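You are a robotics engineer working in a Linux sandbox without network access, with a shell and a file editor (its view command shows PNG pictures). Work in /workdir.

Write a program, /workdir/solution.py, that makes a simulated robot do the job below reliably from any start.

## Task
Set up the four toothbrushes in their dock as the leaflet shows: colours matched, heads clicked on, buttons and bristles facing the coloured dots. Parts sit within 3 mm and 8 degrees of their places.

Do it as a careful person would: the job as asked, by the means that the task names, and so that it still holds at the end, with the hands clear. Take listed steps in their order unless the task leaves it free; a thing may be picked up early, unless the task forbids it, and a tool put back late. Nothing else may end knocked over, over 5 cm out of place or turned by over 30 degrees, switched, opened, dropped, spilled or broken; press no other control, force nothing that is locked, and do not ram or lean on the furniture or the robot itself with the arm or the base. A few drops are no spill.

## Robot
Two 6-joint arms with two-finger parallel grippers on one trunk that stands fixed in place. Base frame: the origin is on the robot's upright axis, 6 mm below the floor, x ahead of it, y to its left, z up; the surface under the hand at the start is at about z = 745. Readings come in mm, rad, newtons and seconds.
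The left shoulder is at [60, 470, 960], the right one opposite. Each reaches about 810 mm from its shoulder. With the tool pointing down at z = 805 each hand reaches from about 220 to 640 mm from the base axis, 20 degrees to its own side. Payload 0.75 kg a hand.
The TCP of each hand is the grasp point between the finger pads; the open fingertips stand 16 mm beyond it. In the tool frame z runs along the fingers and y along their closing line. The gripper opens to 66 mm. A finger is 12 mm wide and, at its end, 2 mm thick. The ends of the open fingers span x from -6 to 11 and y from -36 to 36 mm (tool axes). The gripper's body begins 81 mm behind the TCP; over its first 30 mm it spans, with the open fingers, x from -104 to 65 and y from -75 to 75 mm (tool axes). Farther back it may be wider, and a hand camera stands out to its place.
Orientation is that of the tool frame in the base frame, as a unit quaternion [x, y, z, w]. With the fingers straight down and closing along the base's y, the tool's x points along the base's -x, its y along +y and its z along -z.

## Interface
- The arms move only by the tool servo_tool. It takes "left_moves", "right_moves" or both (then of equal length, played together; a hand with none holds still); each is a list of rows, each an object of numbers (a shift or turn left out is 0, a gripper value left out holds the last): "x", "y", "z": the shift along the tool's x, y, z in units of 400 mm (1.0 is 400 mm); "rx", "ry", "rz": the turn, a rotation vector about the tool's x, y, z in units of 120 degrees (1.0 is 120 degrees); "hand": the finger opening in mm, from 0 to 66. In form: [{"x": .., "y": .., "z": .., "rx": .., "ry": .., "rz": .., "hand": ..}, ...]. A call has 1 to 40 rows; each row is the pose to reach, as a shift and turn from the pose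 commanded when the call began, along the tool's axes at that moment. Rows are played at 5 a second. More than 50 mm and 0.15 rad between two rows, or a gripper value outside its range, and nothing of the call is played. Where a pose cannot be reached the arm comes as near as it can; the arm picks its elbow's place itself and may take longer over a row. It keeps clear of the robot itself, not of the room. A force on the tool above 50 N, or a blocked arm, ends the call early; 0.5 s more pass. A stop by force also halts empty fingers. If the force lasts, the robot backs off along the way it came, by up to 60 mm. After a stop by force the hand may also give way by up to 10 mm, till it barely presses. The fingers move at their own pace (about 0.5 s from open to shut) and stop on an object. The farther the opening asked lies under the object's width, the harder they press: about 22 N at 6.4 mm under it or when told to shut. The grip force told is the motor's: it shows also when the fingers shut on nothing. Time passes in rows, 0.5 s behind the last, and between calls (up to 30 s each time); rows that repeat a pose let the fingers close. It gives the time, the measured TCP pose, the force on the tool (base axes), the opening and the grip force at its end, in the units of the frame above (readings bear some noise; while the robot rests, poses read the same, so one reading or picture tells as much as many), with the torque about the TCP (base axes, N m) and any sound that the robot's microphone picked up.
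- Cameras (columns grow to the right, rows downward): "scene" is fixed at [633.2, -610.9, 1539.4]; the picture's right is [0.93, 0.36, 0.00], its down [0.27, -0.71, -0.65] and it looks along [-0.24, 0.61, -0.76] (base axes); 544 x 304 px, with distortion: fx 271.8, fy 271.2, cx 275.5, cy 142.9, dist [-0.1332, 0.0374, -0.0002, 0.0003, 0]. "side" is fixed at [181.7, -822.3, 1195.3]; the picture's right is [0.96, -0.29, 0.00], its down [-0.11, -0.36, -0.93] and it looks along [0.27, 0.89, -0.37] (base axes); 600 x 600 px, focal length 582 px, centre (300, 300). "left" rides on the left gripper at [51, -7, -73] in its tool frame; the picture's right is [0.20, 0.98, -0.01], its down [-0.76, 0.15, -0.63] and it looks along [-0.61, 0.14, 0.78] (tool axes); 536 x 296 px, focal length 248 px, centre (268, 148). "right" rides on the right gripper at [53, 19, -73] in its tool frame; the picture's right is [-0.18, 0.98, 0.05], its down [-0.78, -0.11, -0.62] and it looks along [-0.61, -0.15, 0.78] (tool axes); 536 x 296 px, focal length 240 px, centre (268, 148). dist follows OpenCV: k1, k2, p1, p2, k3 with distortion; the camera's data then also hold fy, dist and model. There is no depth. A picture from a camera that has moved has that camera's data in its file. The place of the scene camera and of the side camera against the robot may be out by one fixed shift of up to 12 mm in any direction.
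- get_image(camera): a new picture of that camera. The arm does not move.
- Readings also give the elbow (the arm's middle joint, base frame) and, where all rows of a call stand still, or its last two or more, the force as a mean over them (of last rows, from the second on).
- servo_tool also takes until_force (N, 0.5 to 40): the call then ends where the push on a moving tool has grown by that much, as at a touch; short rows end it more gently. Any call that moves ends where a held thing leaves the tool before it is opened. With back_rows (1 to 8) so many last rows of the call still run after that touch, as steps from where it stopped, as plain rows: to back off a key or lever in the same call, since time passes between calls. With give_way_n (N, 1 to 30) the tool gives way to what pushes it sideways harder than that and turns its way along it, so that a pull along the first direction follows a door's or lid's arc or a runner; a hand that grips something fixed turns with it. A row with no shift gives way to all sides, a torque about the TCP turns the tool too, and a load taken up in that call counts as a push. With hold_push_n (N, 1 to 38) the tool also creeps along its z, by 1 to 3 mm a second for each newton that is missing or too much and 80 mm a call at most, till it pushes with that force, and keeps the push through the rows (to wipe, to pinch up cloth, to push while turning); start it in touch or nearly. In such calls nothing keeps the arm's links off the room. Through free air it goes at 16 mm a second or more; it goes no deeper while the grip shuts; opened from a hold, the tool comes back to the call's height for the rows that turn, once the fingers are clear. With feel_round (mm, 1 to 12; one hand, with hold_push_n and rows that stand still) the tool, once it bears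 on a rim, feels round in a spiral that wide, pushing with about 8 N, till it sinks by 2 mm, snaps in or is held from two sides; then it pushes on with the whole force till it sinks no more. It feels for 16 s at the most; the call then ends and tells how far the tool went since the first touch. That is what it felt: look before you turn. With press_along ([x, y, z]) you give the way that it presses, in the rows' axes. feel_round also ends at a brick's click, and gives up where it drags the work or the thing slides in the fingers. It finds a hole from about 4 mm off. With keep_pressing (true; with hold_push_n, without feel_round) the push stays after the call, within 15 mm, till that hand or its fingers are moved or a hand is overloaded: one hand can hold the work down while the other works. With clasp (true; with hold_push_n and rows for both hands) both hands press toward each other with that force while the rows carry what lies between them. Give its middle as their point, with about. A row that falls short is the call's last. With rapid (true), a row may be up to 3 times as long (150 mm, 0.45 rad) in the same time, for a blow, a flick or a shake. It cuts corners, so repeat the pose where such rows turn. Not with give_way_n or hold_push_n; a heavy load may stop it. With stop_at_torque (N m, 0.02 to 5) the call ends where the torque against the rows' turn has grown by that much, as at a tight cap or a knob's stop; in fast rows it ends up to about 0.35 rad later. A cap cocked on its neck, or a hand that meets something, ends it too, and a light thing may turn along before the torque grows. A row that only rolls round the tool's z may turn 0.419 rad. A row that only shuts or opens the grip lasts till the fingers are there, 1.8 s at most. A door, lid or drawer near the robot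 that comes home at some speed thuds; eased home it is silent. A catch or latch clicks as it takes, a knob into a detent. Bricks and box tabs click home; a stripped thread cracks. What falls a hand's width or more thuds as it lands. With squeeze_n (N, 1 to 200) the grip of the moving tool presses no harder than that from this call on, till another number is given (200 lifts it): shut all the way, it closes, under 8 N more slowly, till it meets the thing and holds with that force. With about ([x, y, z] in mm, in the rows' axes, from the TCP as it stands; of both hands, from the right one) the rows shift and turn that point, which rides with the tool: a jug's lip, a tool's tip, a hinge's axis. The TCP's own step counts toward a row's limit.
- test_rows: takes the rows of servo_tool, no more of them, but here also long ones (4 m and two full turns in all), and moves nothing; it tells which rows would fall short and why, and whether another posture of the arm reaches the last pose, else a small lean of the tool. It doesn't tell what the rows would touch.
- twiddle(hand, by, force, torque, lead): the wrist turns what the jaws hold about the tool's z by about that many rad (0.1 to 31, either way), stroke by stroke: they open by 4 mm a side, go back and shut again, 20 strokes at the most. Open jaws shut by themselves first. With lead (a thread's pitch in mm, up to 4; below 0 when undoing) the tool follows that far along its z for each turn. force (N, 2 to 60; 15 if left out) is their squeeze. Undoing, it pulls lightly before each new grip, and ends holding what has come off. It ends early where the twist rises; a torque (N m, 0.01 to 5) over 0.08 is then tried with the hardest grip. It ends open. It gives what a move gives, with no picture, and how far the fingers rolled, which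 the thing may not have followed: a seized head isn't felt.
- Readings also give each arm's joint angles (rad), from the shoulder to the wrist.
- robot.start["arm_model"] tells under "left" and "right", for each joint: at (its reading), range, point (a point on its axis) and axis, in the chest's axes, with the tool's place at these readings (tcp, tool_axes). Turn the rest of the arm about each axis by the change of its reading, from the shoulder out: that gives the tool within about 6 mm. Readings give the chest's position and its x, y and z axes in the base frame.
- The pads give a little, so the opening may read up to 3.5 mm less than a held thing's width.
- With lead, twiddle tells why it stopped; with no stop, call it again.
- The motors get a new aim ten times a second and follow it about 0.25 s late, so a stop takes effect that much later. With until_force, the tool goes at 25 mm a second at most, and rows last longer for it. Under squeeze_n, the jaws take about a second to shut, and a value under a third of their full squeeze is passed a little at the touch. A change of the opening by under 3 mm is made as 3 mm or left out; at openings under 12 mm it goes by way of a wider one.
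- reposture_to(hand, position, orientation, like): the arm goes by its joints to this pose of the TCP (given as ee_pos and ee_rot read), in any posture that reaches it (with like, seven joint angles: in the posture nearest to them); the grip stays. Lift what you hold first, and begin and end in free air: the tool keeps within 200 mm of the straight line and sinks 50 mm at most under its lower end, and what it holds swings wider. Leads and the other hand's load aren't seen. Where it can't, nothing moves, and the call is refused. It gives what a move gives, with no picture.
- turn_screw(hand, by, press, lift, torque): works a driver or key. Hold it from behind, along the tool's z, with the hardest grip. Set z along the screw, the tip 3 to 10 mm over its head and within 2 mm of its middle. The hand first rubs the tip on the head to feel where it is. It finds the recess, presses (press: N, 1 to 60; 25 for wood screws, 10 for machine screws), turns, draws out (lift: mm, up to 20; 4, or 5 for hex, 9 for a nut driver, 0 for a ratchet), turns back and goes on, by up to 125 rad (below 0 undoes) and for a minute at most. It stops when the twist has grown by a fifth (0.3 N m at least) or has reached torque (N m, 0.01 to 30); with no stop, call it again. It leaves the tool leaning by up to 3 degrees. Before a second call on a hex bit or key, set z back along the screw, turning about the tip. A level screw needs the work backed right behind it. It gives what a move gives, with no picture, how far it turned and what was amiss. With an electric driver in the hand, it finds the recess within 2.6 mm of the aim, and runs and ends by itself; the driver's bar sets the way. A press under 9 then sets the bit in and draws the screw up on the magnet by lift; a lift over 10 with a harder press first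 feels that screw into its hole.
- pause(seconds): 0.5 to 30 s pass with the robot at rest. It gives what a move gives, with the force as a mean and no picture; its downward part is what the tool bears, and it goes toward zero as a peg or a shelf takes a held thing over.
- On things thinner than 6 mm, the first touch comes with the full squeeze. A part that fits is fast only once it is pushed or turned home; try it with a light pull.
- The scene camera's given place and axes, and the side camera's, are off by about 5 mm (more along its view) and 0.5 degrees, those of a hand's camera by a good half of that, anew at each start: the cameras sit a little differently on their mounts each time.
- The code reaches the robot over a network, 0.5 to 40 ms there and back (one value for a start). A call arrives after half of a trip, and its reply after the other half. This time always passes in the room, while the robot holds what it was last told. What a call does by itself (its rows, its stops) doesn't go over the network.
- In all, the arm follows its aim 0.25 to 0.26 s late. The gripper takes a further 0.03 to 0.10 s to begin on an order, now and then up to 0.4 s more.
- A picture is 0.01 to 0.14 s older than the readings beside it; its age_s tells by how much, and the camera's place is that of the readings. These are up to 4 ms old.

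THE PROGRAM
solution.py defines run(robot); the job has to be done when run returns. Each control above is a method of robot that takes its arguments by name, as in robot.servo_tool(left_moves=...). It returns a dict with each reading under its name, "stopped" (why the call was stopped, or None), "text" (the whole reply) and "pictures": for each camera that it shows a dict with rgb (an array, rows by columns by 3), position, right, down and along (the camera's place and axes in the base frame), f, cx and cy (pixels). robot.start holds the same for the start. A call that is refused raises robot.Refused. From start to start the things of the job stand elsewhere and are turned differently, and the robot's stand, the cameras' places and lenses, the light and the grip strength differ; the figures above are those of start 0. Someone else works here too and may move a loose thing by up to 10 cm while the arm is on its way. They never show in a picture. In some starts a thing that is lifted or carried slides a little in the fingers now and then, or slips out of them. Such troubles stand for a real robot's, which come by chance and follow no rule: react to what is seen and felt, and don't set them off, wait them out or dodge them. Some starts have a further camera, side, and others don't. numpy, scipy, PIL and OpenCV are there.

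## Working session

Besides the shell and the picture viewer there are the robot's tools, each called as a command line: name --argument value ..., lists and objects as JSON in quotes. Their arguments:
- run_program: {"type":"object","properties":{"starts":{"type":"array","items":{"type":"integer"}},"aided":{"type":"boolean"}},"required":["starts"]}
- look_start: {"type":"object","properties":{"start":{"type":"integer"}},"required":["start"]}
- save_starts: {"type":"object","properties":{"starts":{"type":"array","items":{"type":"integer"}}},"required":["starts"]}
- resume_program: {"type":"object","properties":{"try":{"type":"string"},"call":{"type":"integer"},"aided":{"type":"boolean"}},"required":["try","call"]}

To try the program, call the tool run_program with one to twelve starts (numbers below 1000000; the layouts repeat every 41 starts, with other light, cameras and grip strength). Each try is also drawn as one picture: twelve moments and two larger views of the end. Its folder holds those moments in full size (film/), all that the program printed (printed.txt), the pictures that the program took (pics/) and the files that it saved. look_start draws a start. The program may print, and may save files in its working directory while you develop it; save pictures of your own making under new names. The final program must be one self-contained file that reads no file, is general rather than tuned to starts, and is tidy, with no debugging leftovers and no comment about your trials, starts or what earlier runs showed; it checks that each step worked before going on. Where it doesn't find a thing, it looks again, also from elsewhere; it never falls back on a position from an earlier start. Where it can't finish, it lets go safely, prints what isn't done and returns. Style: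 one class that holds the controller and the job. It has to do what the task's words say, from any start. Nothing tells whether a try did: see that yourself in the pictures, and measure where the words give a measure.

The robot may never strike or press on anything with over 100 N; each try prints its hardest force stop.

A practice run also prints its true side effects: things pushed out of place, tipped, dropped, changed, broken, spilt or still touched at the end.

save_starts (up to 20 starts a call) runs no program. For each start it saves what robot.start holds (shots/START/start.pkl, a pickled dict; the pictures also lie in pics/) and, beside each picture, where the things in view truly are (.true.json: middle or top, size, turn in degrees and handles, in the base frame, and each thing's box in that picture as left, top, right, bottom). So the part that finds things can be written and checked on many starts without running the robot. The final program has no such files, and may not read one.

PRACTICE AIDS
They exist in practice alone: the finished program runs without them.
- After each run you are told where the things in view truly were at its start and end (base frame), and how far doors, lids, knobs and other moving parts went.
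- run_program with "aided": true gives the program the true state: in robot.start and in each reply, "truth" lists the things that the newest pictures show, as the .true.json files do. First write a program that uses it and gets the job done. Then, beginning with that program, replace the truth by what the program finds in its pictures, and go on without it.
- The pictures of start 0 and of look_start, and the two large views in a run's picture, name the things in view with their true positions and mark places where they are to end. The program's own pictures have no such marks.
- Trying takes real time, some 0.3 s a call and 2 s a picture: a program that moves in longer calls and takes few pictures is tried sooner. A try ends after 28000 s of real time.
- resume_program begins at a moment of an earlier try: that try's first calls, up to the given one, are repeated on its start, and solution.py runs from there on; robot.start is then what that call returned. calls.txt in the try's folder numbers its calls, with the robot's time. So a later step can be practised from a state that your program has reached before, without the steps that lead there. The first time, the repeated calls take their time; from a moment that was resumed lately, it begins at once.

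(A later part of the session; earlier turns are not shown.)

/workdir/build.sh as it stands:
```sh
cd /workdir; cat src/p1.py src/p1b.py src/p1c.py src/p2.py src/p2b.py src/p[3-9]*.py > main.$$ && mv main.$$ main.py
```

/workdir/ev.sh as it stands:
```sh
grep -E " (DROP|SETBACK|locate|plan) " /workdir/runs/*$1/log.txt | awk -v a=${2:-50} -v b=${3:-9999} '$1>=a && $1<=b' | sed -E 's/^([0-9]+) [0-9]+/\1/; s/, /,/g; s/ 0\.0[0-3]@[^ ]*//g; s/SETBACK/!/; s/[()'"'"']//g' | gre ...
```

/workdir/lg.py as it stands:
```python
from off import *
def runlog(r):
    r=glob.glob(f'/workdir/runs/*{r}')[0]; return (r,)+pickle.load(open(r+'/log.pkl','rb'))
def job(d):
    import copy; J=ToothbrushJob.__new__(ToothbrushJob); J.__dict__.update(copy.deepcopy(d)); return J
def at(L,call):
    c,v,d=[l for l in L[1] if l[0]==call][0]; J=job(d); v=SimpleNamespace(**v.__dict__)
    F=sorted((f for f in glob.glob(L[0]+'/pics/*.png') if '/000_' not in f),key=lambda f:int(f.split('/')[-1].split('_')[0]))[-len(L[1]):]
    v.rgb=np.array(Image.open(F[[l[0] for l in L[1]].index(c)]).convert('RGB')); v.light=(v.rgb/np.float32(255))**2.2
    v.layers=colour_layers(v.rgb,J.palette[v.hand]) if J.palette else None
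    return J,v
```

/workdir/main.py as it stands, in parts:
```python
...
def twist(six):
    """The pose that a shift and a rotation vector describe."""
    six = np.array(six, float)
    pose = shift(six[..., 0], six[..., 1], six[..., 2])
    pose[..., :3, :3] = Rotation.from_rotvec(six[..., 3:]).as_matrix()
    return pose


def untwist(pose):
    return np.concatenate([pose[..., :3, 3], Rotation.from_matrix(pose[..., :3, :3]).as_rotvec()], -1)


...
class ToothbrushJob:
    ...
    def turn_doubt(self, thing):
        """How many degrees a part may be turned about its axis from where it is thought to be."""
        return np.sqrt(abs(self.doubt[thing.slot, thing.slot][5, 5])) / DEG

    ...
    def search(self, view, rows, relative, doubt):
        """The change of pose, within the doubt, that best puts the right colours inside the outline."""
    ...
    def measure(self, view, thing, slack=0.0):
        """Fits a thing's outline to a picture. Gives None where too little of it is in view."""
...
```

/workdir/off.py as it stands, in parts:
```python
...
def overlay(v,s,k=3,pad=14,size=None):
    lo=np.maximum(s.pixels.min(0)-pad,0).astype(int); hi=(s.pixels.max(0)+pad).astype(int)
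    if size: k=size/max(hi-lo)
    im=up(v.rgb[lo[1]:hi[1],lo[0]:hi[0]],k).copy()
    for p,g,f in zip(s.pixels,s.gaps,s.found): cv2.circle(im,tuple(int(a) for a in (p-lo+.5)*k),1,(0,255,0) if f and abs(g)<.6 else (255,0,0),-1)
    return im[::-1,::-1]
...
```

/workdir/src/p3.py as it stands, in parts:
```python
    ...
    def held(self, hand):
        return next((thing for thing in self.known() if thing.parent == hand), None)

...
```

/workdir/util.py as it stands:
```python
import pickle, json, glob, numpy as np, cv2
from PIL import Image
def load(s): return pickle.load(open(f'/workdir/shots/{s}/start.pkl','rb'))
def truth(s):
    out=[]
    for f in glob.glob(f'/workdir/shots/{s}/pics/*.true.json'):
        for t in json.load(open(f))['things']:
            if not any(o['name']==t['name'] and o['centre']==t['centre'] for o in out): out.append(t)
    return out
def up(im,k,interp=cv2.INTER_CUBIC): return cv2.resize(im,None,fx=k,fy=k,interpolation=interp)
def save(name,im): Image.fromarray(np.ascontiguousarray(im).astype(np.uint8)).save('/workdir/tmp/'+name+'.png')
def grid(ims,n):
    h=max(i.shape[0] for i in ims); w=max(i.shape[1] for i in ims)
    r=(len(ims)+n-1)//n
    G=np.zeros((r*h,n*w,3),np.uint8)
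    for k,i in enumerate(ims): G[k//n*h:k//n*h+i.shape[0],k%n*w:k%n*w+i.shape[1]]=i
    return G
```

run_program --starts '[132,219,515,431,176,66,108,150,192,237,279,322]' --aided true

```text
start 132: the program ran to its end; ended at 1370 s after 637 calls; force stops 0; side effects: none; picture: runs/024_start132/film.png
truly, at the start (base frame, mm): toothbrush dock middle [532.0, -37.0, 752.0], turned 13.0 degrees; pink toothbrush handle middle [398.0, 148.0, 817.0], turned -24.0 degrees; pink marker ring middle [315.0, -201.0, 741.0], turned 115.0 degrees; blue toothbrush handle middle [468.0, 319.0, 817.0], turned -125.0 degrees; blue marker ring middle [432.0, -291.0, 741.0], turned -113.0 degrees; green toothbrush handle middle [324.0, 120.0, 817.0], turned -86.0 degrees; green marker ring middle [477.0, -403.0, 741.0], turned -82.0 degrees; purple toothbrush handle middle [601.0, 319.0, 817.0], turned -123.0 degrees; purple marker ring middle [386.0, -271.0, 741.0], turned -154.0 degrees; brush head middle [574.0, -194.0, 783.0], turned -108.0 degrees; brush head middle [552.0, -252.0, 783.0], turned -87.0 degrees; brush head middle [572.0, -286.0, 783.0], turned -97.0 degrees; brush head middle [546.0, -342.0, 783.0], turned -111.0 degrees; brush head holder middle [564.0, -256.0, 749.0], turned -97.0 degrees; leaflet middle [813.0, -226.0, 868.0], turned -87.0 degrees
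truly, at the end (base frame, mm): toothbrush dock middle [532.0, -37.0, 752.0], turned 13.0 degrees; pink toothbrush handle middle [430.0, -52.0, 828.0], turned 14.0 degrees; pink marker ring middle [431.0, -52.0, 882.0], turned 39.0 degrees; blue toothbrush handle middle [497.0, -37.0, 828.0], turned 14.0 degrees; blue marker ring middle [497.0, -37.0, 882.0], turned -162.0 degrees; green toothbrush handle middle [563.0, -22.0, 828.0], turned 13.0 degrees; green marker ring middle [563.0, -22.0, 882.0], turned -102.0 degrees; purple toothbrush handle middle [629.0, -5.0, 828.0], turned 14.0 degrees; purple marker ring middle [629.0, -5.0, 882.0], turned 150.0 degrees; brush head middle [497.0, -39.0, 925.0], turned 13.0 degrees; brush head middle [630.0, -7.0, 925.0], turned 14.0 degrees; brush head middle [563.0, -24.0, 925.0], turned 14.0 degrees; brush head middle [431.0, -54.0, 925.0], turned 12.0 degrees
All four toothbrushes are set up.
calls 637 pics 154 cpu 111

start 219: the program ran to its end; ended at 1440 s after 619 calls; force stops 0; side effects: none; picture: runs/024_start219/film.png
truly, at the start (base frame, mm): toothbrush dock middle [406.0, 95.0, 754.0], turned 102.0 degrees; pink toothbrush handle middle [581.0, 305.0, 813.0], turned -70.0 degrees; pink marker ring middle [591.0, -40.0, 743.0], turned -14.0 degrees; blue toothbrush handle middle [264.0, 364.0, 813.0], turned -70.0 degrees; blue marker ring middle [328.0, 19.0, 743.0], turned 111.0 degrees; green toothbrush handle middle [321.0, 317.0, 813.0], turned -78.0 degrees; green marker ring middle [317.0, -87.0, 743.0], turned -12.0 degrees; purple toothbrush handle middle [431.0, 445.0, 813.0], turned -118.0 degrees; purple marker ring middle [552.0, -75.0, 743.0], turned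 173.0 degrees; brush head middle [467.0, -132.0, 784.0], turned -76.0 degrees; brush head middle [438.0, -171.0, 784.0], turned -88.0 degrees; brush head middle [432.0, -220.0, 784.0], turned -100.0 degrees; brush head middle [472.0, -259.0, 784.0], turned -73.0 degrees; brush head holder middle [458.0, -193.0, 752.0], turned -92.0 degrees
truly, at the end (base frame, mm): toothbrush dock middle [406.0, 96.0, 754.0], turned 102.0 degrees; pink toothbrush handle middle [419.0, 2.0, 823.0], turned 101.0 degrees; pink marker ring middle [419.0, 1.0, 874.0], turned 66.0 degrees; blue toothbrush handle middle [406.0, 63.0, 823.0], turned 101.0 degrees; blue marker ring middle [406.0, 63.0, 874.0], turned 120.0 degrees; green toothbrush handle middle [392.0, 125.0, 823.0], turned 101.0 degrees; green marker ring middle [391.0, 125.0, 874.0], turned 111.0 degrees; purple toothbrush handle middle [380.0, 186.0, 823.0], turned 101.0 degrees; purple marker ring middle [380.0, 187.0, 874.0], turned 107.0 degrees; brush head middle [394.0, 125.0, 913.0], turned 102.0 degrees; brush head middle [382.0, 187.0, 913.0], turned 102.0 degrees; brush head middle [408.0, 63.0, 913.0], turned 103.0 degrees; brush head middle [421.0, 2.0, 913.0], turned 102.0 degrees
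All four toothbrushes are set up.
calls 619 pics 156 cpu 128

start 515: the program ran to its end; ended at 1451 s after 685 calls; force stops 0; side effects: none; picture: runs/024_start515/film.png
truly, at the start (base frame, mm): toothbrush dock middle [459.0, 0.0, 753.0], turned 105.0 degrees; pink toothbrush handle middle [632.0, 134.0, 818.0], turned -47.0 degrees; pink marker ring middle [363.0, -162.0, 741.0], turned 77.0 degrees; blue toothbrush handle middle [316.0, 121.0, 818.0], turned -161.0 degrees; blue marker ring middle [411.0, -442.0, 741.0], turned 100.0 degrees; green toothbrush handle middle [497.0, 304.0, 818.0], turned -53.0 degrees; green marker ring middle [601.0, -331.0, 741.0], turned 130.0 degrees; purple toothbrush handle middle [579.0, 233.0, 818.0], turned -112.0 degrees; purple marker ring middle [419.0, -273.0, 741.0], turned -164.0 degrees; brush head middle [555.0, -224.0, 784.0], turned -106.0 degrees; brush head middle [513.0, -258.0, 784.0], turned -117.0 degrees; brush head middle [501.0, -300.0, 784.0], turned -102.0 degrees; brush head middle [483.0, -343.0, 784.0], turned -102.0 degrees; brush head holder middle [530.0, -275.0, 748.0], turned -110.0 degrees
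truly, at the end (base frame, mm): toothbrush dock middle [459.0, 0.0, 753.0], turned 105.0 degrees; pink toothbrush handle middle [477.0, -103.0, 830.0], turned 105.0 degrees; pink marker ring middle [477.0, -104.0, 885.0], turned 27.0 degrees; blue toothbrush handle middle [460.0, -35.0, 830.0], turned 113.0 degrees; blue marker ring middle [460.0, -34.0, 885.0], turned 4.0 degrees; green toothbrush handle middle [441.0, 32.0, 830.0], turned 105.0 degrees; green marker ring middle [441.0, 33.0, 885.0], turned 115.0 degrees; purple toothbrush handle middle [424.0, 100.0, 830.0], turned 104.0 degrees; purple marker ring middle [424.0, 99.0, 885.0], turned -61.0 degrees; brush head middle [443.0, 33.0, 929.0], turned 103.0 degrees; brush head middle [427.0, 100.0, 931.0], turned 105.0 degrees; brush head middle [479.0, -103.0, 929.0], turned 104.0 degrees; brush head middle [462.0, -35.0, 929.0], turned 98.0 degrees
All four toothbrushes are set up.
calls 685 pics 163 cpu 122

start 431: the program ran to its end; ended at 1274 s after 606 calls; force stops 0; side effects: none; picture: runs/024_start431/film.png
truly, at the start (base frame, mm): toothbrush dock middle [487.0, 63.0, 754.0], turned -161.0 degrees; pink toothbrush handle middle [510.0, 235.0, 815.0], turned -89.0 degrees; pink marker ring middle [436.0, -110.0, 743.0], turned -53.0 degrees; blue toothbrush handle middle [711.0, 286.0, 815.0], turned -132.0 degrees; blue marker ring middle [473.0, 222.0, 743.0], turned -141.0 degrees; green toothbrush handle middle [683.0, 361.0, 815.0], turned -80.0 degrees; green marker ring middle [347.0, -120.0, 743.0], turned -50.0 degrees; purple toothbrush handle middle [511.0, 279.0, 815.0], turned -50.0 degrees; purple marker ring middle [444.0, -249.0, 743.0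], turned 22.0 degrees; brush head middle [611.0, -147.0, 784.0], turned -93.0 degrees; brush head middle [643.0, -168.0, 784.0], turned -79.0 degrees; brush head middle [613.0, -249.0, 784.0], turned -107.0 degrees; brush head middle [626.0, -305.0, 784.0], turned -101.0 degrees; brush head holder middle [630.0, -207.0, 752.0], turned -88.0 degrees
truly, at the end (base frame, mm): toothbrush dock middle [487.0, 63.0, 754.0], turned -161.0 degrees; pink toothbrush handle middle [583.0, 87.0, 826.0], turned -161.0 degrees; pink marker ring middle [582.0, 87.0, 878.0], turned -86.0 degrees; blue toothbrush handle middle [521.0, 65.0, 826.0], turned -161.0 degrees; blue marker ring middle [522.0, 66.0, 878.0], turned 135.0 degrees; green toothbrush handle middle [458.0, 45.0, 826.0], turned -162.0 degrees; green marker ring middle [458.0, 44.0, 878.0], turned -138.0 degrees; purple toothbrush handle middle [396.0, 24.0, 826.0], turned -161.0 degrees; purple marker ring middle [396.0, 24.0, 878.0], turned -28.0 degrees; brush head middle [582.0, 90.0, 919.0], turned -163.0 degrees; brush head middle [395.0, 26.0, 920.0], turned -158.0 degrees; brush head middle [458.0, 47.0, 919.0], turned -164.0 degrees; brush head middle [520.0, 67.0, 919.0], turned -161.0 degrees
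All four toothbrushes are set up.
calls 606 pics 144 cpu 101

start 176: the program ran to its end; ended at 1410 s after 628 calls; force stops 0; side effects: none; picture: runs/024_start176/film.png
truly, at the start (base frame, mm): toothbrush dock middle [481.0, 64.0, 762.0], turned 53.0 degrees; pink toothbrush handle middle [595.0, 288.0, 829.0], turned -86.0 degrees; pink marker ring middle [564.0, -399.0, 751.0], turned -121.0 degrees; blue toothbrush handle middle [469.0, 210.0, 829.0], turned -175.0 degrees; blue marker ring middle [647.0, -249.0, 751.0], turned 57.0 degrees; green toothbrush handle middle [405.0, 307.0, 829.0], turned -68.0 degrees; green marker ring middle [328.0, -143.0, 751.0], turned -76.0 degrees; purple toothbrush handle middle [408.0, 380.0, 829.0], turned -126.0 degrees; purple marker ring middle [339.0, -250.0, 751.0], turned -105.0 degrees; brush head middle [399.0, -189.0, 794.0], turned -53.0 degrees; brush head middle [432.0, -215.0, 794.0], turned -61.0 degrees; brush head middle [442.0, -284.0, 794.0], turned -75.0 degrees; brush head middle [483.0, -316.0, 794.0], turned -89.0 degrees; brush head holder middle [447.0, -261.0, 758.0], turned -65.0 degrees
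truly, at the end (base frame, mm): toothbrush dock middle [481.0, 64.0, 762.0], turned 53.0 degrees; pink toothbrush handle middle [411.0, -16.0, 841.0], turned 54.0 degrees; pink marker ring middle [411.0, -17.0, 898.0], turned -138.0 degrees; blue toothbrush handle middle [454.0, 41.0, 841.0], turned 52.0 degrees; blue marker ring middle [453.0, 40.0, 898.0], turned 69.0 degrees; green toothbrush handle middle [496.0, 99.0, 841.0], turned 55.0 degrees; green marker ring middle [496.0, 98.0, 898.0], turned -59.0 degrees; purple toothbrush handle middle [539.0, 155.0, 841.0], turned 54.0 degrees; purple marker ring middle [539.0, 155.0, 898.0], turned -19.0 degrees; brush head middle [456.0, 39.0, 943.0], turned 53.0 degrees; brush head middle [413.0, -18.0, 943.0], turned 53.0 degrees; brush head middle [498.0, 97.0, 943.0], turned 52.0 degrees; brush head middle [540.0, 154.0, 943.0], turned 54.0 degrees; brush head holder middle [447.0, -261.0, 758.0], turned -65.0 degrees
All four toothbrushes are set up.
calls 628 pics 164 cpu 126

start 66: the program ran to its end; ended at 1550 s after 653 calls; force stops 0; side effects: none; picture: runs/024_start66/film.png
truly, at the start (base frame, mm): toothbrush dock middle [500.0, 69.0, 757.0], turned 160.0 degrees; pink toothbrush handle middle [324.0, 312.0, 817.0], turned -97.0 degrees; pink marker ring middle [276.0, 26.0, 747.0], turned -179.0 degrees; blue toothbrush handle middle [546.0, 305.0, 817.0], turned -97.0 degrees; blue marker ring middle [329.0, -333.0, 747.0], turned 139.0 degrees; green toothbrush handle middle [293.0, 196.0, 817.0], turned -95.0 degrees; green marker ring middle [373.0, -119.0, 747.0], turned -38.0 degrees; purple toothbrush handle middle [460.0, 230.0, 817.0], turned -137.0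 degrees; purple marker ring middle [511.0, -265.0, 747.0], turned -53.0 degrees; brush head middle [435.0, -246.0, 786.0], turned -125.0 degrees; brush head middle [412.0, -295.0, 786.0], turned -124.0 degrees; brush head middle [424.0, -337.0, 786.0], turned -105.0 degrees; brush head middle [404.0, -372.0, 786.0], turned -96.0 degrees; brush head holder middle [420.0, -308.0, 754.0], turned -108.0 degrees
truly, at the end (base frame, mm): toothbrush dock middle [499.0, 71.0, 757.0], turned 160.0 degrees; pink toothbrush handle middle [588.0, 31.0, 828.0], turned 159.0 degrees; pink marker ring middle [588.0, 32.0, 879.0], turned -111.0 degrees; blue toothbrush handle middle [527.0, 53.0, 828.0], turned 159.0 degrees; blue marker ring middle [527.0, 53.0, 879.0], turned -94.0 degrees; green toothbrush handle middle [467.0, 73.0, 828.0], turned 151.0 degrees; green marker ring middle [467.0, 73.0, 879.0], turned 58.0 degrees; purple toothbrush handle middle [405.0, 96.0, 828.0], turned 160.0 degrees; purple marker ring middle [405.0, 96.0, 879.0], turned 76.0 degrees; brush head middle [406.0, 97.0, 919.0], turned 159.0 degrees; brush head middle [467.0, 75.0, 919.0], turned 167.0 degrees; brush head middle [528.0, 55.0, 919.0], turned 156.0 degrees; brush head middle [588.0, 33.0, 919.0], turned 157.0 degrees; brush head holder middle [420.0, -308.0, 754.0], turned -108.0 degrees
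All four toothbrushes are set up.
calls 653 pics 170 cpu 116

start 108: the program ran to its end; ended at 1859 s after 834 calls; force stops 0; side effects: none; picture: runs/024_start108/film.png
truly, at the start (base frame, mm): toothbrush dock middle [412.0, 194.0, 758.0], turned -173.0 degrees; pink toothbrush handle middle [302.0, 397.0, 824.0], turned -30.0 degrees; pink marker ring middle [249.0, -303.0, 746.0], turned 123.0 degrees; blue toothbrush handle middle [448.0, 444.0, 824.0], turned -147.0 degrees; blue marker ring middle [535.0, -281.0, 746.0], turned -158.0 degrees; green toothbrush handle middle [354.0, 293.0, 824.0], turned -83.0 degrees; green marker ring middle [316.0, 19.0, 746.0], turned -127.0 degrees; purple toothbrush handle middle [370.0, 360.0, 824.0], turned -98.0 degrees; purple marker ring middle [492.0, -262.0, 746.0], turned 134.0 degrees; brush head middle [416.0, -39.0, 790.0], turned -51.0 degrees; brush head middle [431.0, -68.0, 790.0], turned -47.0 degrees; brush head middle [468.0, -84.0, 790.0], turned -48.0 degrees; brush head middle [478.0, -140.0, 790.0], turned -40.0 degrees; brush head holder middle [456.0, -86.0, 754.0], turned -56.0 degrees; leaflet middle [752.0, -103.0, 880.0], turned -91.0 degrees
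truly, at the end (base frame, mm): toothbrush dock middle [411.0, 195.0, 758.0], turned -173.0 degrees; pink toothbrush handle middle [517.0, 200.0, 836.0], turned -172.0 degrees; pink marker ring middle [517.0, 200.0, 892.0], turned -59.0 degrees; blue toothbrush handle middle [447.0, 190.0, 836.0], turned 179.0 degrees; blue marker ring middle [447.0, 190.0, 892.0], turned 18.0 degrees; green toothbrush handle middle [377.0, 182.0, 836.0], turned -172.0 degrees; green marker ring middle [377.0, 182.0, 892.0], turned -148.0 degrees; purple toothbrush handle middle [307.0, 173.0, 836.0], turned -173.0 degrees; purple marker ring middle [308.0, 173.0, 892.0], turned -136.0 degrees; brush head middle [446.0, 192.0, 936.0], turned -164.0 degrees; brush head middle [376.0, 184.0, 937.0], turned -170.0 degrees; brush head middle [307.0, 175.0, 937.0], turned -171.0 degrees; brush head middle [517.0, 202.0, 936.0], turned -173.0 degrees
All four toothbrushes are set up.
calls 834 pics 214 cpu 172

start 150: the program ran to its end; ended at 1365 s after 611 calls; force stops 0; side effects: none; picture: runs/024_start150/film.png
truly, at the start (base frame, mm): toothbrush dock middle [485.0, -192.0, 764.0], turned 1.0 degrees; pink toothbrush handle middle [562.0, 122.0, 822.0], turned -50.0 degrees; pink marker ring middle [671.0, -267.0, 753.0], turned -114.0 degrees; blue toothbrush handle middle [689.0, 204.0, 822.0], turned -118.0 degrees; blue marker ring middle [420.0, -533.0, 753.0], turned -87.0 degrees; green toothbrush handle middle [499.0, 61.0, 822.0], turned -133.0 degrees; green marker ring middle [322.0, 31.0, 753.0], turned 32.0 degrees; purple toothbrush handle middle [622.0, 119.0, 822.0], turned -137.0 degrees; purple marker ring middle [543.0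, -45.0, 753.0], turned 160.0 degrees; brush head middle [421.0, -302.0, 792.0], turned -99.0 degrees; brush head middle [419.0, -345.0, 792.0], turned -96.0 degrees; brush head middle [416.0, -410.0, 792.0], turned -111.0 degrees; brush head middle [377.0, -448.0, 792.0], turned -105.0 degrees; brush head holder middle [414.0, -385.0, 761.0], turned -105.0 degrees
truly, at the end (base frame, mm): toothbrush dock middle [485.0, -192.0, 764.0], turned 1.0 degrees; pink toothbrush handle middle [392.0, -186.0, 832.0], turned 1.0 degrees; pink marker ring middle [392.0, -186.0, 882.0], turned -51.0 degrees; blue toothbrush handle middle [455.0, -184.0, 832.0], turned 0.0 degrees; blue marker ring middle [455.0, -184.0, 882.0], turned -81.0 degrees; green toothbrush handle middle [517.0, -183.0, 832.0], turned -4.0 degrees; green marker ring middle [517.0, -183.0, 882.0], turned -12.0 degrees; purple toothbrush handle middle [579.0, -184.0, 832.0], turned 1.0 degrees; purple marker ring middle [579.0, -183.0, 882.0], turned 118.0 degrees; brush head middle [455.0, -186.0, 921.0], turned 0.0 degrees; brush head middle [392.0, -188.0, 922.0], turned 0.0 degrees; brush head middle [517.0, -185.0, 921.0], turned 0.0 degrees; brush head middle [579.0, -186.0, 921.0], turned 2.0 degrees; brush head holder middle [415.0, -385.0, 761.0], turned -105.0 degrees
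All four toothbrushes are set up.
calls 611 pics 156 cpu 120

start 192: the program ran to its end; ended at 1185 s after 550 calls; force stops 0; side effects: none; picture: runs/024_start192/film.png
truly, at the start (base frame, mm): toothbrush dock middle [426.0, 0.0, 756.0], turned -31.0 degrees; pink toothbrush handle middle [436.0, 268.0, 816.0], turned -91.0 degrees; pink marker ring middle [266.0, -190.0, 746.0], turned 133.0 degrees; blue toothbrush handle middle [511.0, 248.0, 816.0], turned -126.0 degrees; blue marker ring middle [570.0, -175.0, 746.0], turned 84.0 degrees; green toothbrush handle middle [553.0, 343.0, 816.0], turned -23.0 degrees; green marker ring middle [566.0, -409.0, 746.0], turned 76.0 degrees; purple toothbrush handle middle [299.0, 182.0, 816.0], turned -75.0 degrees; purple marker ring middle [508.0, -209.0, 746.0], turned 125.0 degrees; brush head middle [409.0, -114.0, 786.0], turned -83.0 degrees; brush head middle [425.0, -164.0, 786.0], turned -71.0 degrees; brush head middle [419.0, -214.0, 786.0], turned -97.0 degrees; brush head middle [440.0, -274.0, 786.0], turned -89.0 degrees; brush head holder middle [421.0, -212.0, 755.0], turned -79.0 degrees
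truly, at the end (base frame, mm): toothbrush dock middle [426.0, 0.0, 756.0], turned -31.0 degrees; pink toothbrush handle middle [347.0, 56.0, 827.0], turned -28.0 degrees; pink marker ring middle [347.0, 56.0, 878.0], turned 77.0 degrees; blue toothbrush handle middle [403.0, 23.0, 827.0], turned -31.0 degrees; blue marker ring middle [402.0, 24.0, 878.0], turned 99.0 degrees; green toothbrush handle middle [457.0, -9.0, 827.0], turned -29.0 degrees; green marker ring middle [457.0, -9.0, 878.0], turned -92.0 degrees; purple toothbrush handle middle [513.0, -43.0, 827.0], turned -31.0 degrees; purple marker ring middle [513.0, -42.0, 878.0], turned 102.0 degrees; brush head middle [512.0, -44.0, 918.0], turned -30.0 degrees; brush head middle [346.0, 54.0, 918.0], turned -31.0 degrees; brush head middle [402.0, 22.0, 918.0], turned -32.0 degrees; brush head middle [456.0, -10.0, 918.0], turned -30.0 degrees; brush head holder middle [421.0, -212.0, 755.0], turned -79.0 degrees
All four toothbrushes are set up.
calls 550 pics 138 cpu 107

start 237: the program ran to its end; ended at 1323 s after 541 calls; force stops 0; side effects: none; picture: runs/024_start237/film.png
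truly, at the start (base frame, mm): toothbrush dock middle [346.0, -51.0, 748.0], turned 79.0 degrees; pink toothbrush handle middle [319.0, 207.0, 812.0], turned -110.0 degrees; pink marker ring middle [524.0, -269.0, 737.0], turned -93.0 degrees; blue toothbrush handle middle [529.0, 169.0, 812.0], turned -154.0 degrees; blue marker ring middle [385.0, -471.0, 737.0], turned -97.0 degrees; green toothbrush handle middle [422.0, 214.0, 812.0], turned -99.0 degrees; green marker ring middle [541.0, -196.0, 737.0], turned -11.0 degrees; purple toothbrush handle middle [585.0, 337.0, 812.0], turned -59.0 degrees; purple marker ring middle [621.0, 91.0, 737.0], turned -166.0 degrees; brush head middle [457.0, -225.0, 780.0], turned -124.0 degrees; brush head middle [475.0, -258.0, 780.0], turned -121.0 degrees; brush head middle [457.0, -305.0, 780.0], turned -116.0 degrees; brush head middle [420.0, -328.0, 780.0], turned -99.0 degrees; brush head holder middle [451.0, -290.0, 746.0], turned -108.0 degrees; leaflet middle [757.0, -209.0, 871.0], turned -89.0 degrees
truly, at the end (base frame, mm): toothbrush dock middle [346.0, -51.0, 748.0], turned 79.0 degrees; pink toothbrush handle middle [318.0, -149.0, 823.0], turned 79.0 degrees; pink marker ring middle [318.0, -150.0, 877.0], turned 45.0 degrees; blue toothbrush handle middle [332.0, -82.0, 823.0], turned 79.0 degrees; blue marker ring middle [332.0, -82.0, 877.0], turned 175.0 degrees; green toothbrush handle middle [344.0, -17.0, 823.0], turned 81.0 degrees; green marker ring middle [344.0, -16.0, 877.0], turned 97.0 degrees; purple toothbrush handle middle [356.0, 51.0, 823.0], turned 80.0 degrees; purple marker ring middle [357.0, 51.0, 877.0], turned -102.0 degrees; brush head middle [321.0, -150.0, 921.0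], turned 79.0 degrees; brush head middle [334.0, -83.0, 920.0], turned 79.0 degrees; brush head middle [359.0, 50.0, 920.0], turned 79.0 degrees; brush head middle [346.0, -17.0, 920.0], turned 78.0 degrees; brush head holder middle [451.0, -290.0, 746.0], turned -108.0 degrees
All four toothbrushes are set up.
calls 541 pics 138 cpu 109

start 279: the program ran to its end; ended at 1404 s after 627 calls; force stops 0; side effects: none; picture: runs/024_start279/film.png
truly, at the start (base frame, mm): toothbrush dock middle [418.0, -10.0, 763.0], turned 101.0 degrees; pink toothbrush handle middle [352.0, 268.0, 827.0], turned -22.0 degrees; pink marker ring middle [363.0, -268.0, 751.0], turned -84.0 degrees; blue toothbrush handle middle [501.0, 212.0, 827.0], turned -84.0 degrees; blue marker ring middle [238.0, -137.0, 751.0], turned 159.0 degrees; green toothbrush handle middle [415.0, 312.0, 827.0], turned -44.0 degrees; green marker ring middle [421.0, -355.0, 751.0], turned 54.0 degrees; purple toothbrush handle middle [296.0, 103.0, 827.0], turned -156.0 degrees; purple marker ring middle [329.0, -202.0, 751.0], turned -8.0 degrees; brush head middle [515.0, -242.0, 794.0], turned -95.0 degrees; brush head middle [511.0, -302.0, 794.0], turned -106.0 degrees; brush head middle [503.0, -329.0, 794.0], turned -102.0 degrees; brush head middle [521.0, -387.0, 794.0], turned -98.0 degrees; brush head holder middle [521.0, -327.0, 760.0], turned -94.0 degrees; leaflet middle [713.0, -215.0, 879.0], turned -91.0 degrees
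truly, at the end (base frame, mm): toothbrush dock middle [418.0, -10.0, 763.0], turned 101.0 degrees; pink toothbrush handle middle [428.0, -112.0, 839.0], turned 101.0 degrees; pink marker ring middle [429.0, -112.0, 893.0], turned 141.0 degrees; blue toothbrush handle middle [416.0, -45.0, 839.0], turned 101.0 degrees; blue marker ring middle [416.0, -46.0, 893.0], turned -40.0 degrees; green toothbrush handle middle [403.0, 22.0, 839.0], turned 99.0 degrees; green marker ring middle [403.0, 22.0, 893.0], turned -40.0 degrees; purple toothbrush handle middle [391.0, 89.0, 839.0], turned 101.0 degrees; purple marker ring middle [392.0, 89.0, 893.0], turned -46.0 degrees; brush head middle [418.0, -45.0, 936.0], turned 99.0 degrees; brush head middle [431.0, -112.0, 936.0], turned 99.0 degrees; brush head middle [394.0, 90.0, 936.0], turned 102.0 degrees; brush head middle [406.0, 23.0, 936.0], turned 100.0 degrees; brush head holder middle [524.0, -329.0, 760.0], turned -96.0 degrees
All four toothbrushes are set up.
calls 627 pics 144 cpu 127

start 322: the program ran to its end; ended at 1434 s after 634 calls; force stops 0; side effects: none; picture: runs/024_start322/film.png
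truly, at the start (base frame, mm): toothbrush dock middle [503.0, 77.0, 751.0], turned 34.0 degrees; pink toothbrush handle middle [475.0, 252.0, 817.0], turned -52.0 degrees; pink marker ring middle [363.0, -60.0, 740.0], turned 143.0 degrees; blue toothbrush handle middle [580.0, 249.0, 817.0], turned -163.0 degrees; blue marker ring middle [571.0, -31.0, 740.0], turned 43.0 degrees; green toothbrush handle middle [545.0, 512.0, 817.0], turned -67.0 degrees; green marker ring middle [316.0, -105.0, 740.0], turned -15.0 degrees; purple toothbrush handle middle [308.0, 296.0, 817.0], turned -117.0 degrees; purple marker ring middle [603.0, -90.0, 740.0], turned 75.0 degrees; brush head middle [462.0, -84.0, 783.0], turned -104.0 degrees; brush head middle [454.0, -122.0, 783.0], turned -80.0 degrees; brush head middle [458.0, -177.0, 783.0], turned -84.0 degrees; brush head middle [478.0, -244.0, 783.0], turned -71.0 degrees; brush head holder middle [473.0, -167.0, 747.0], turned -93.0 degrees
truly, at the end (base frame, mm): toothbrush dock middle [503.0, 77.0, 751.0], turned 34.0 degrees; pink toothbrush handle middle [412.0, 26.0, 828.0], turned 35.0 degrees; pink marker ring middle [411.0, 26.0, 884.0], turned 148.0 degrees; blue toothbrush handle middle [470.0, 65.0, 828.0], turned 34.0 degrees; blue marker ring middle [469.0, 65.0, 884.0], turned 36.0 degrees; green toothbrush handle middle [527.0, 104.0, 828.0], turned 34.0 degrees; green marker ring middle [527.0, 103.0, 884.0], turned -26.0 degrees; purple toothbrush handle middle [587.0, 142.0, 828.0], turned 35.0 degrees; purple marker ring middle [587.0, 143.0, 884.0], turned -74.0 degrees; brush head middle [412.0, 24.0, 929.0], turned 33.0 degrees; brush head middle [471.0, 63.0, 928.0], turned 33.0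 degrees; brush head middle [529.0, 102.0, 928.0], turned 34.0 degrees; brush head middle [588.0, 140.0, 929.0], turned 38.0 degrees
All four toothbrushes are set up.
calls 634 pics 163 cpu 136
```

```bash
cd /workdir && ls runs/024_start66; for s in 515 66 108; do echo == $s; grep -E " (looked|slack|plan|SETBACK|entry) " runs/024_start$s/log.txt | grep head | sed -E 's/dock:[^ ]* ?//; s/^([0-9]+) [0-9]+/\1/' | grep -B4 -A2 -E "head:[^ ]*y-?([6-9]|[1-9][0-9])t" | cut -c1-130 | head -32; done
```

```text
calls.txt
film
film.png
log.pkl
log.txt
pics
printed.txt
solution.py
== 515
422 plan head 1.47 [('R', 30, 0.2)]
428 looked r head 0.83/0.73/138 | head:[0.3,1.9,0.4]y1t0/0
430 looked r head 0.76/0.56/138 | head:[0.3,1.9,0.4]y1t0/0
440 looked r head 0.85/0.14/118 | head:[0.7,1.9,0.2]y2t1/1
447 looked rl head 0.76/0.01/112; head 0.68/0.40/91 | head:[-0.8,2.7,0.7]y19t0/1
450 looked rl head 0.76/-0.03/112; head 0.66/0.36/92 | head:[0.4,2.6,0.4]y18t0/0
451 entry head [0.1,-0.4,26.3,0.2,-0.1,-0.1]
470 looked rl head 0.93/0.56/139; head 0.83/0.46/147 | head:[-0.2,1.4,0.7]y1t0/0
== 66
535 plan head 1.62 [('R', 38, 0.1)]
539 looked r head 0.91/0.73/137 | head:[-5.1,-4.0,0.7]y-1t0/0
541 looked r head 0.88/0.62/135 | head:[-5.1,-4.0,0.7]y-1t0/0
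547 looked r head 0.92/0.26/99 | head:[-4.7,-3.2,0.9]y-1t2/0
553 looked rl head 0.76/0.09/94; head 0.67/0.60/125 | head:[-0.7,-3.9,-0.6]y-17t1/1
558 looked rl head 0.78/0.08/89; head 0.78/0.55/127 | head:[-0.5,-4.4,-0.3]y-15t0/0
559 entry head [-0.2,0.0,25.0,-0.1,-0.1,-0.1]
579 looked rl head 0.88/0.79/133; head 0.82/0.57/146 | head:[-1.2,-4.0,-0.0]y-0t0/0
== 108
507 plan head 1.00 [('L', 10, 0.0)]
510 looked l head 0.83/0.83/138 | head:[6.0,2.0,0.3]y-1t0/0
512 looked l head 0.74/0.52/140 | head:[5.9,1.9,0.3]y-1t0/0
520 looked l head 0.91/0.27/108 | head:[6.0,3.0,-0.4]y-0t1/0
528 looked lr head 0.80/-0.27/106; head 0.94/0.26/36 | head:[6.0,4.0,0.2]y-17t0/1
531 looked lr head 0.80/-0.27/105; head 1.00/0.72/36 | head:[6.1,4.4,0.2]y-17t0/0
534 entry head [-0.1,0.3,27.1,0.2,0.4,-0.0]
552 looked lr head 0.87/0.81/138; head 0.86/0.80/118 | head:[5.3,4.8,0.4]y-1t0/0
```

```bash
cd /workdir && cat > h1.py <<'E'
from lg import *
ims=[]
for r,cs in (('024_start66',(547,552,553)),('024_start108',(520,527,528)),('024_start515',(440,446,447))):
    L=runlog(r)
    for c in cs:
        J,v=at(L,c); t=J.held('left') or J.held('right'); s=J.measure(v,t); im=np.zeros((330,220,3),np.uint8)
        print(r,c,(untwist(t.rest@twist(J.state[t.slot]))*[1,1,1,57.3,57.3,57.3]).round(1),round(J.turn_doubt(t),1))
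        o=overlay(v,s,size=328); o=o[:,:220]; im[:o.shape[0],:o.shape[1]]=o; ims.append(im)
save('a',grid(ims,5))
E
python3 h1.py; grep -n "def overlay" -A14 off.py; grep -n "def grid" -A6 off.py util.py
```

```text
024_start66 547 [  17.5    0.    30.5 -134.   -77.4   46.1] 2.1
024_start66 552 [  17.5    0.2   29.8 -133.   -77.    47.7] 1.7
024_start66 553 [  17.5    0.2   29.8 -133.   -77.    47.7] 1.7
024_start108 520 [   7.    -0.1   34.3 -121.9 -122.2   10. ] 2.2
024_start108 527 [   7.1   -0.3   34.2 -122.  -121.4   10.4] 1.1
024_start108 528 [   7.1   -0.3   34.2 -122.  -121.4   10.4] 1.1
024_start515 440 [  15.6    0.1   33.9 -140.   -80.4   37.2] 2.1
024_start515 446 [  15.9   -0.2   33.7 -139.9  -80.    38.1] 1.2
024_start515 447 [  15.9   -0.2   33.7 -139.9  -80.    38.1] 1.2
12:def overlay(v,s,k=3,pad=14,size=None):
13-    lo=np.maximum(s.pixels.min(0)-pad,0).astype(int); hi=(s.pixels.max(0)+pad).astype(int)
14-    if size: k=size/max(hi-lo)
15-    im=up(v.rgb[lo[1]:hi[1],lo[0]:hi[0]],k).copy()
16-    for p,g,f in zip(s.pixels,s.gaps,s.found): cv2.circle(im,tuple(int(a) for a in (p-lo+.5)*k),1,(0,255,0) if f and abs(g)<.6 else (255,0,0),-1)
17-    return im[::-1,::-1]
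18-def cal(s):
19-    J,V=pickle.load(open(f'/workdir/tmp/cal{s}.pkl','rb'))
20-    for v in V: v.light=(v.rgb/np.float32(255))**2.2; v.layers=colour_layers(v.rgb,J.palette[v.hand])
21-    return J,V
22-def true_poses(J,T):
23-    d=[t for t in T if 'dock' in t['name']][0]; W=J.pose(J.dock)@inv(shift(*d['centre'][:2])@turn('z',d['yaw']*DEG)); out=[]; k=0
24-    for t in T:
25-        P=W@shift(*t['centre'][:2])@turn('z',t['yaw']*DEG); n=t['name'].split()
26-        if n[-1] in('handle','ring'): out.append((getattr(J,n[-1]+'s')[COLOUR_NAMES.index(n[0])],P))
util.py:12:def grid(ims,n):
util.py-13-    h=max(i.shape[0] for i in ims); w=max(i.shape[1] for i in ims)
util.py-14-    r=(len(ims)+n-1)//n
util.py-15-    G=np.zeros((r*h,n*w,3),np.uint8)
util.py-16-    for k,i in enumerate(ims): G[k//n*h:k//n*h+i.shape[0],k%n*w:k%n*w+i.shape[1]]=i
util.py-17-    return G
```

View /workdir/tmp/a.png

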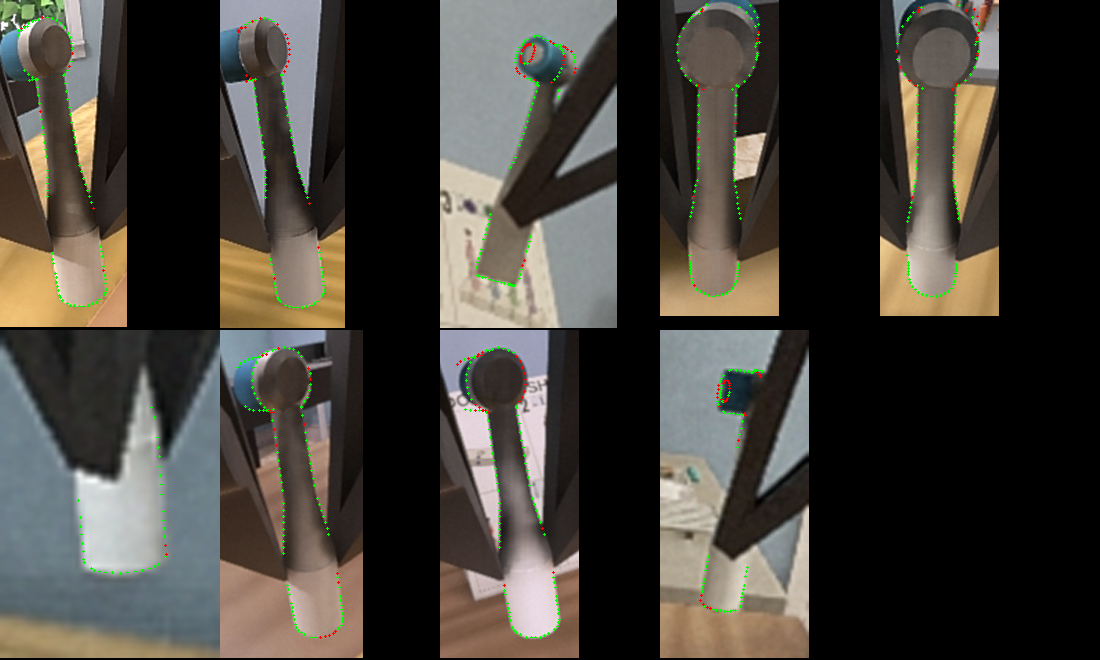

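```bash
cd /workdir && cat > h2.py <<'E'
import re,glob,sys,numpy as np
n={}
for r in sorted(sum((glob.glob(f'runs/{a}_*') for a in sys.argv[1:]),[])):
    seq=None
    for l in open(r+'/log.txt'):
        w=l.split()
        if w[2]=='gripped': seq=[]; kind='head' if 'head' in l else w[4]; c0=w[0]
        elif seq is not None and w[2]=='looked':
            m=re.search(kind+r':\[([^\]]*)\](?:y(-?\d+))?t(\d+)/(\w+)',l.split('|')[-1]); F='F' in l.split('|')[0]
            if m: seq.append((float(m[1].split(',')[2]),int(m[2] or 0),int(m[3]),int(m[4]) if m[4]!='None' else -1,F))
        elif seq is not None and w[2]=='slack' and kind in l: seq.append(l.split()[-1])
        elif seq is not None and w[2] in('release','SETBACK'):
            T=[s for s in seq if not isinstance(s,str)]; n[kind]=n.get(kind,0)+1
            if T and (np.ptp([s[0] for s in T])>2.5 or np.ptp([s[1] for s in T])>7 or max(abs(s[2]-s[3]) for s in T)>4 or len(T)<len(seq) or 'left the' in l): print(r[5:],c0,kind,*[s if isinstance(s,str) else f'z{s[0]:.0f}y{s[1]}t{s[2]}/{s[3]}'+'F'*s[4] for s in seq],'OUT'*('left the' in l))
            seq=None
print(n)
E
python3 h2.py 019 020 023 024 | cut -c1-170
```

```text
019_start0 335 ring z0y0t1/0 [-3.8,-2.7,0.0,-2.6,2.7,0.1] z-0y0t3/1 z-0y0t1/4 
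019_start2 295 ring z1y0t1/0 z0y0t0/1 [-1.2,-0.2,-1.3,0.9,-6.6,-0.0] z-0y0t6/0 
019_start3 140 handle z1y-35t0/0 z1y-2t0/0F z1y-1t0/0F 
019_start4 58 handle z0y-4t0/0 z2y-10t0/1 z1y-13t0/0 
019_start4 83 handle z1y-15t1/0 z2y-1t1/0F z1y-1t1/1 z1y-1t1/1 
019_start4 125 handle [1.7,3.6,-17.8,1.4,-0.9,3.9] z1y-5t2/0 z1y-2t2/2 z0y-5t1/1 
019_start4 289 handle z0y-11t0/0 z1y-10t0/0 z0y44t0/0 
019_start5 221 ring z2y0t0/0 z1y0t1/1 [3.7,2.7,0.4,1.8,-3.4,-0.1] z1y0t4/1 
019_start5 268 ring z1y0t1/0 [0.1,3.9,0.3,3.9,-0.8,0.3] z1y0t4/0 z2y0t1/4 
019_start5 486 head z2y0t0/0 [0.1,0.4,-0.5,0.1,-0.2,-14.4] z1y1t0/0 z1y1t1/1 
020_start31 98 handle z-1y-1t2/0 z-0y-2t2/0F [-3.7,2.3,0.4,0.9,1.6,0.0] z1y-2t0/1F z-0y-2t0/1F 
020_start31 240 ring z-1y0t1/0 [3.3,0.7,-3.2,0.8,-1.2,-0.0] z-1y0t13/12 [1.8,-1.8,2.9,-3.3,1.1,0.0] z0y0t13/12 
020_start31 363 ring [-1.6,3.5,0.5,2.1,1.4,-1.3] z0y0t3/0 z0y0t0/2 z-0y0t0/2 
020_start31 432 ring z1y0t0/1 [1.2,-3.5,0.4,-3.1,-1.2,0.9] z0y0t3/1 z0y0t0/2 
023_start176 486 head z-0y-1t1/0 [4.2,0.4,-1.1,2.5,-5.2,-11.7] z-1y-13t5/0 [0.7,-1.6,-0.1,-4.3,-1.7,-3.7] z-1y-14t5/6 
023_start176 624 head z-0y-1t0/0 z0y0t0/0 [-0.3,0.7,-0.3,0.1,-0.1,-0.6] z-0y-1t0/0 
023_start219 586 ring z0y0t0/0 z0y0t0/1 [1.0,-1.3,-0.8,-4.5,-3.4,0.0] z0y0t5/1 
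023_start431 420 handle z2y-28t0/0 z2y1t0/0F z2y1t0/0F z2y1t1/1F 
023_start473 245 ring z-1y0t1/0 [-0.0,-0.0,-3.5,0.2,0.5,-0.0] z-2y0t1/1 z-1y0t0/1 
023_start557 438 head [-0.6,-0.9,0.5,-0.5,0.2,3.8] z1y5t1/3 [0.1,-0.2,-0.4,-2.8,-0.4,-3.4] z0y1t3/3 z0y0t0/1 
024_start108 518 head z-0y0t1/0 z0y-17t0/1 z0y-17t0/0 
024_start150 516 head [0.1,0.0,-0.1,-0.5,-0.1,-1.0] z0y0t0/1 z1y0t0/0 z1y0t0/0 
024_start219 466 head z1y0t0/1 [0.3,-0.2,-2.7,0.1,-0.2,-3.2] z1y1t0/0 z0y1t0/0 
024_start219 541 head z0y1t1/1 z0y0t0/1 z-0y-25t0/0 
024_start322 57 handle z1y14t0/0 z1y0t0/0F z1y0t0/0F z1y-2t1/1F z2y0t1/1F z2y-1t1/1F 
024_start515 438 head z0y2t1/1 z1y19t0/1 z0y18t0/0 
024_start515 499 head z-0y0t0/0 z-0y0t0/0 [-0.1,-0.8,-7.4,-0.2,-0.2,-5.7] z2y1t0/0 
024_start66 55 handle z0y12t1/1 z-1y0t1/1F z-0y0t0/0 z-0y0t0/0 
024_start66 545 head z1y-1t2/0 z-1y-17t1/1 z-0y-15t0/0 
{'handle': 148, 'ring': 130, 'head': 165}
```

```bash
cd /workdir && t() { awk -v a=$2 -v b=$3 '$1>=a && $1<=b' runs/$1/log.txt | grep -E " (looked|slack|gripped|release|panel) " | sed -E 's/dock:[^ ]* ?//' | cut -c1-150; echo; }; t 024_start322 48 66; t 024_start66 46 64; t 019_start3 130 150; t 019_start4 48 75; t 019_start4 280 300;  t 024_start219 538 566; t 024_start150 40 200 | grep "green handle:"
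```

```text
49 156 looked l purple handle 0.87/0.22/174 | purple handle:[-1.0,-1.4,0.9]y13t0/0
51 159 looked l purple handle 0.86/0.25/184 | purple handle:[-1.0,-1.4,0.8]y13t0/0
57 168 gripped purple handle 25.57 27.80
59 170 looked l purple handle 0.87/0.15/164 | purple handle:[-1.2,-0.7,1.0]y14t0/0
63 185 looked lr purple handle 0.86/0.15/163; purple handle 0.91/0.87/194F | purple handle:[-1.3,-0.6,1.0]y0t0/0
64 185 panel 6.00 0.34
66 185 looked lr purple handle 0.84/0.13/161; purple handle 0.91/0.89/172F | purple handle:[-1.3,-0.5,1.1]y-0t0/0

48 152 looked l pink handle 0.85/0.66/117 | pink handle:[0.2,-3.2,-0.1]y11t0/0
50 154 looked l pink handle 0.94/0.36/121 | pink handle:[0.2,-3.1,-0.1]y12t0/0
55 162 gripped pink handle 23.14 32.90
57 164 looked l pink handle 0.86/0.24/100 | pink handle:[-0.1,-3.1,0.0]y12t1/1
61 177 looked lr pink handle 0.85/0.29/103; pink handle 0.96/0.87/113F | pink handle:[-0.3,-2.9,-0.9]y0t1/1

131 344 looked l blue handle 0.86/0.29/207 | blue handle:[-7.2,3.6,0.7]y-35t0/0
133 350 looked l blue handle 0.87/0.21/186 | blue handle:[-7.2,3.7,0.9]y-35t0/0
140 360 gripped blue handle 24.95 33.10
142 362 looked l blue handle 0.90/0.21/172; purple ring!! 0.39/0.00/62 | blue handle:[-6.6,3.2,0.9]y-35t0/0
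149 395 looked lr blue handle 0.90/0.39/173; blue handle 0.89/0.66/120F | blue handle:[-5.3,2.1,1.0]y-2t0/0

48 149 looked l purple handle 0.85/0.37/185 | purple handle:[-1.0,-2.2,0.0]y-4t0/0
50 151 looked l purple handle 0.88/0.36/173 | purple handle:[-1.0,-2.3,-0.0]y-4t0/0
58 163 gripped purple handle 24.53 33.10
60 165 looked l purple handle 0.87/0.29/181 | purple handle:[-1.3,-1.6,0.1]y-4t0/0
62 173 looked l purple handle 0.86/0.27/182 | purple handle:[-0.8,-2.5,1.6]y-10t0/1
64 175 looked l purple handle 0.87/0.30/182 | purple handle:[-1.2,-2.3,1.4]y-13t0/0
69 183 release purple handle [0.7,-1.7,1.0,-0.3,-0.1,0.0]
72 187 looked l purple handle 0.90/0.46/187 | purple handle:[-0.5,-1.9,-0.1]y-13t0/0

281 646 looked r pink handle 0.87/0.84/154 | pink handle:[-0.7,-2.6,-0.3]y-11t0/0
283 648 looked r pink handle 0.87/0.81/163; head!! 0.45/0.00/31 | pink handle:[-0.7,-2.7,-0.3]y-11t0/0
289 657 gripped pink handle 24.30 32.80
291 659 looked r pink handle 0.86/0.76/148 | pink handle:[-0.8,-2.6,0.4]y-11t0/0
299 686 looked rl pink handle 0.87/0.74/148; pink handle 0.81/0.88/78 | pink handle:[-0.8,-2.2,0.9]y-10t0/0

541 1272 gripped head 13.20 32.50
543 1274 looked r head 0.88/0.88/143 | head:[2.9,5.6,0.1]y1t1/1
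548 1291 looked r head 0.88/0.91/145 | head:[2.3,4.2,0.1]y0t0/1
552 1296 looked r head? 0.60/-0.15/146 | head:[1.6,3.1,-0.1]y-25t0/0
557 1304 release head [1.3,0.6,0.2,0.0,-0.1,0.2]
560 1308 looked r head 0.84/0.62/157 | head:[2.0,4.2,0.4]y-1t0/0

108 284 looked l green handle 0.86/0.87/221F | green handle:[0.5,5.6,-0.5]y1t0/0
110 287 looked l green handle 0.86/0.82/234F | green handle:[0.5,5.5,-0.5]y1t0/0
116 295 looked l green handle 0.77/0.82/210 | green handle:[0.6,5.3,-0.6]y0t0/0
118 301 looked l green handle 0.74/0.28/209F | green handle:[1.4,4.4,-0.2]y-0t1/1
120 303 looked l green handle 0.71/0.34/210F | green handle:[1.2,4.1,-0.3]y-0t0/0
125 310 looked l green handle 0.70/0.61/226F | green handle:[1.3,4.3,-0.6]y0t0/0
130 334 looked r green handle 0.84/0.21/217 | green handle:[1.3,4.8,-0.5]y0t0/0
132 337 looked r green handle 0.81/0.20/215 | green handle:[1.3,4.9,-0.4]y0t0/0
140 347 looked r green handle 0.89/0.20/186 | green handle:[1.4,5.3,0.2]y0t0/0
145 364 looked rl green handle 0.88/0.18/186; green handle 0.83/0.84/214F; head!! 0.47/-0.05/47 | green handle:[1.3,5.5,0.4]y-0t0/0
154 409 looked rl green handle 0.88/0.17/192; green handle 0.84/0.76/109 | green handle:[2.5,5.0,0.3]y5t0/0
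157 412 looked rl green handle 0.88/0.16/190; green handle 0.95/0.78/107 | green handle:[2.3,4.9,0.4]y4t0/0
169 428 looked rl green handle 0.85/0.35/181; green handle 0.84/0.92/132 | green handle:[2.7,5.2,0.4]y4t0/0
```

```bash
cd /workdir && for r in runs/024_*; do echo -n "${r#runs/} "; grep " looked " $r/log.txt | tail -4 | sed -E 's/\|.*handle:\[[^]]*\](y-?[0-9]+).*/ \1/; s/.*handle[?!]* ([0-9.]+)\/[-0-9.]+\/([0-9]+F?).* (y-?[0-9]+)$/\1,\2,\3/' | cut -c1-30 | tr '\n' ' '; echo; done
```

```text
024_start108 824 1828 looked l head 0.90/0. 0.91,147F,y0 0.88,147F,y0 0.84,146F,y0 
024_start132 0.80,147F,y-0 0.90,147F,y0 0.92,146F,y-1 0.93,117F,y-0 
024_start150 0.92,146F,y1 0.85,149F,y1 0.84,147F,y1 0.92,149F,y-0 
024_start176 0.85,147F,y-1 0.98,117F,y-1 0.97,117F,y-2 0.96,100F,y-1 
024_start192 0.86,146F,y-0 0.88,147F,y-1 0.82,148F,y-1 0.79,146F,y-1 
024_start219 0.95,101F,y1 0.97,148F,y2 0.92,147F,y1 0.93,147F,y1 
024_start237 0.83,148F,y1 0.87,147F,y-0 0.83,148F,y-1 0.89,148F,y1 
024_start279 0.82,101,y0 0.91,101F,y1 0.93,100F,y3 0.90,147F,y0 
024_start322 0.83,148F,y-1 0.94,148F,y-1 0.90,117F,y-4 0.91,100F,y-3 
024_start431 0.95,147F,y0 0.82,147F,y-0 0.90,147F,y-1 0.85,147F,y2 
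024_start515 0.91,100,y1 0.97,100F,y-1 0.92,102F,y-1 0.91,146F,y2 
024_start66 0.86,146F,y-1 0.88,146F,y1 0.86,147F,y2 0.89,149F,y1 
```

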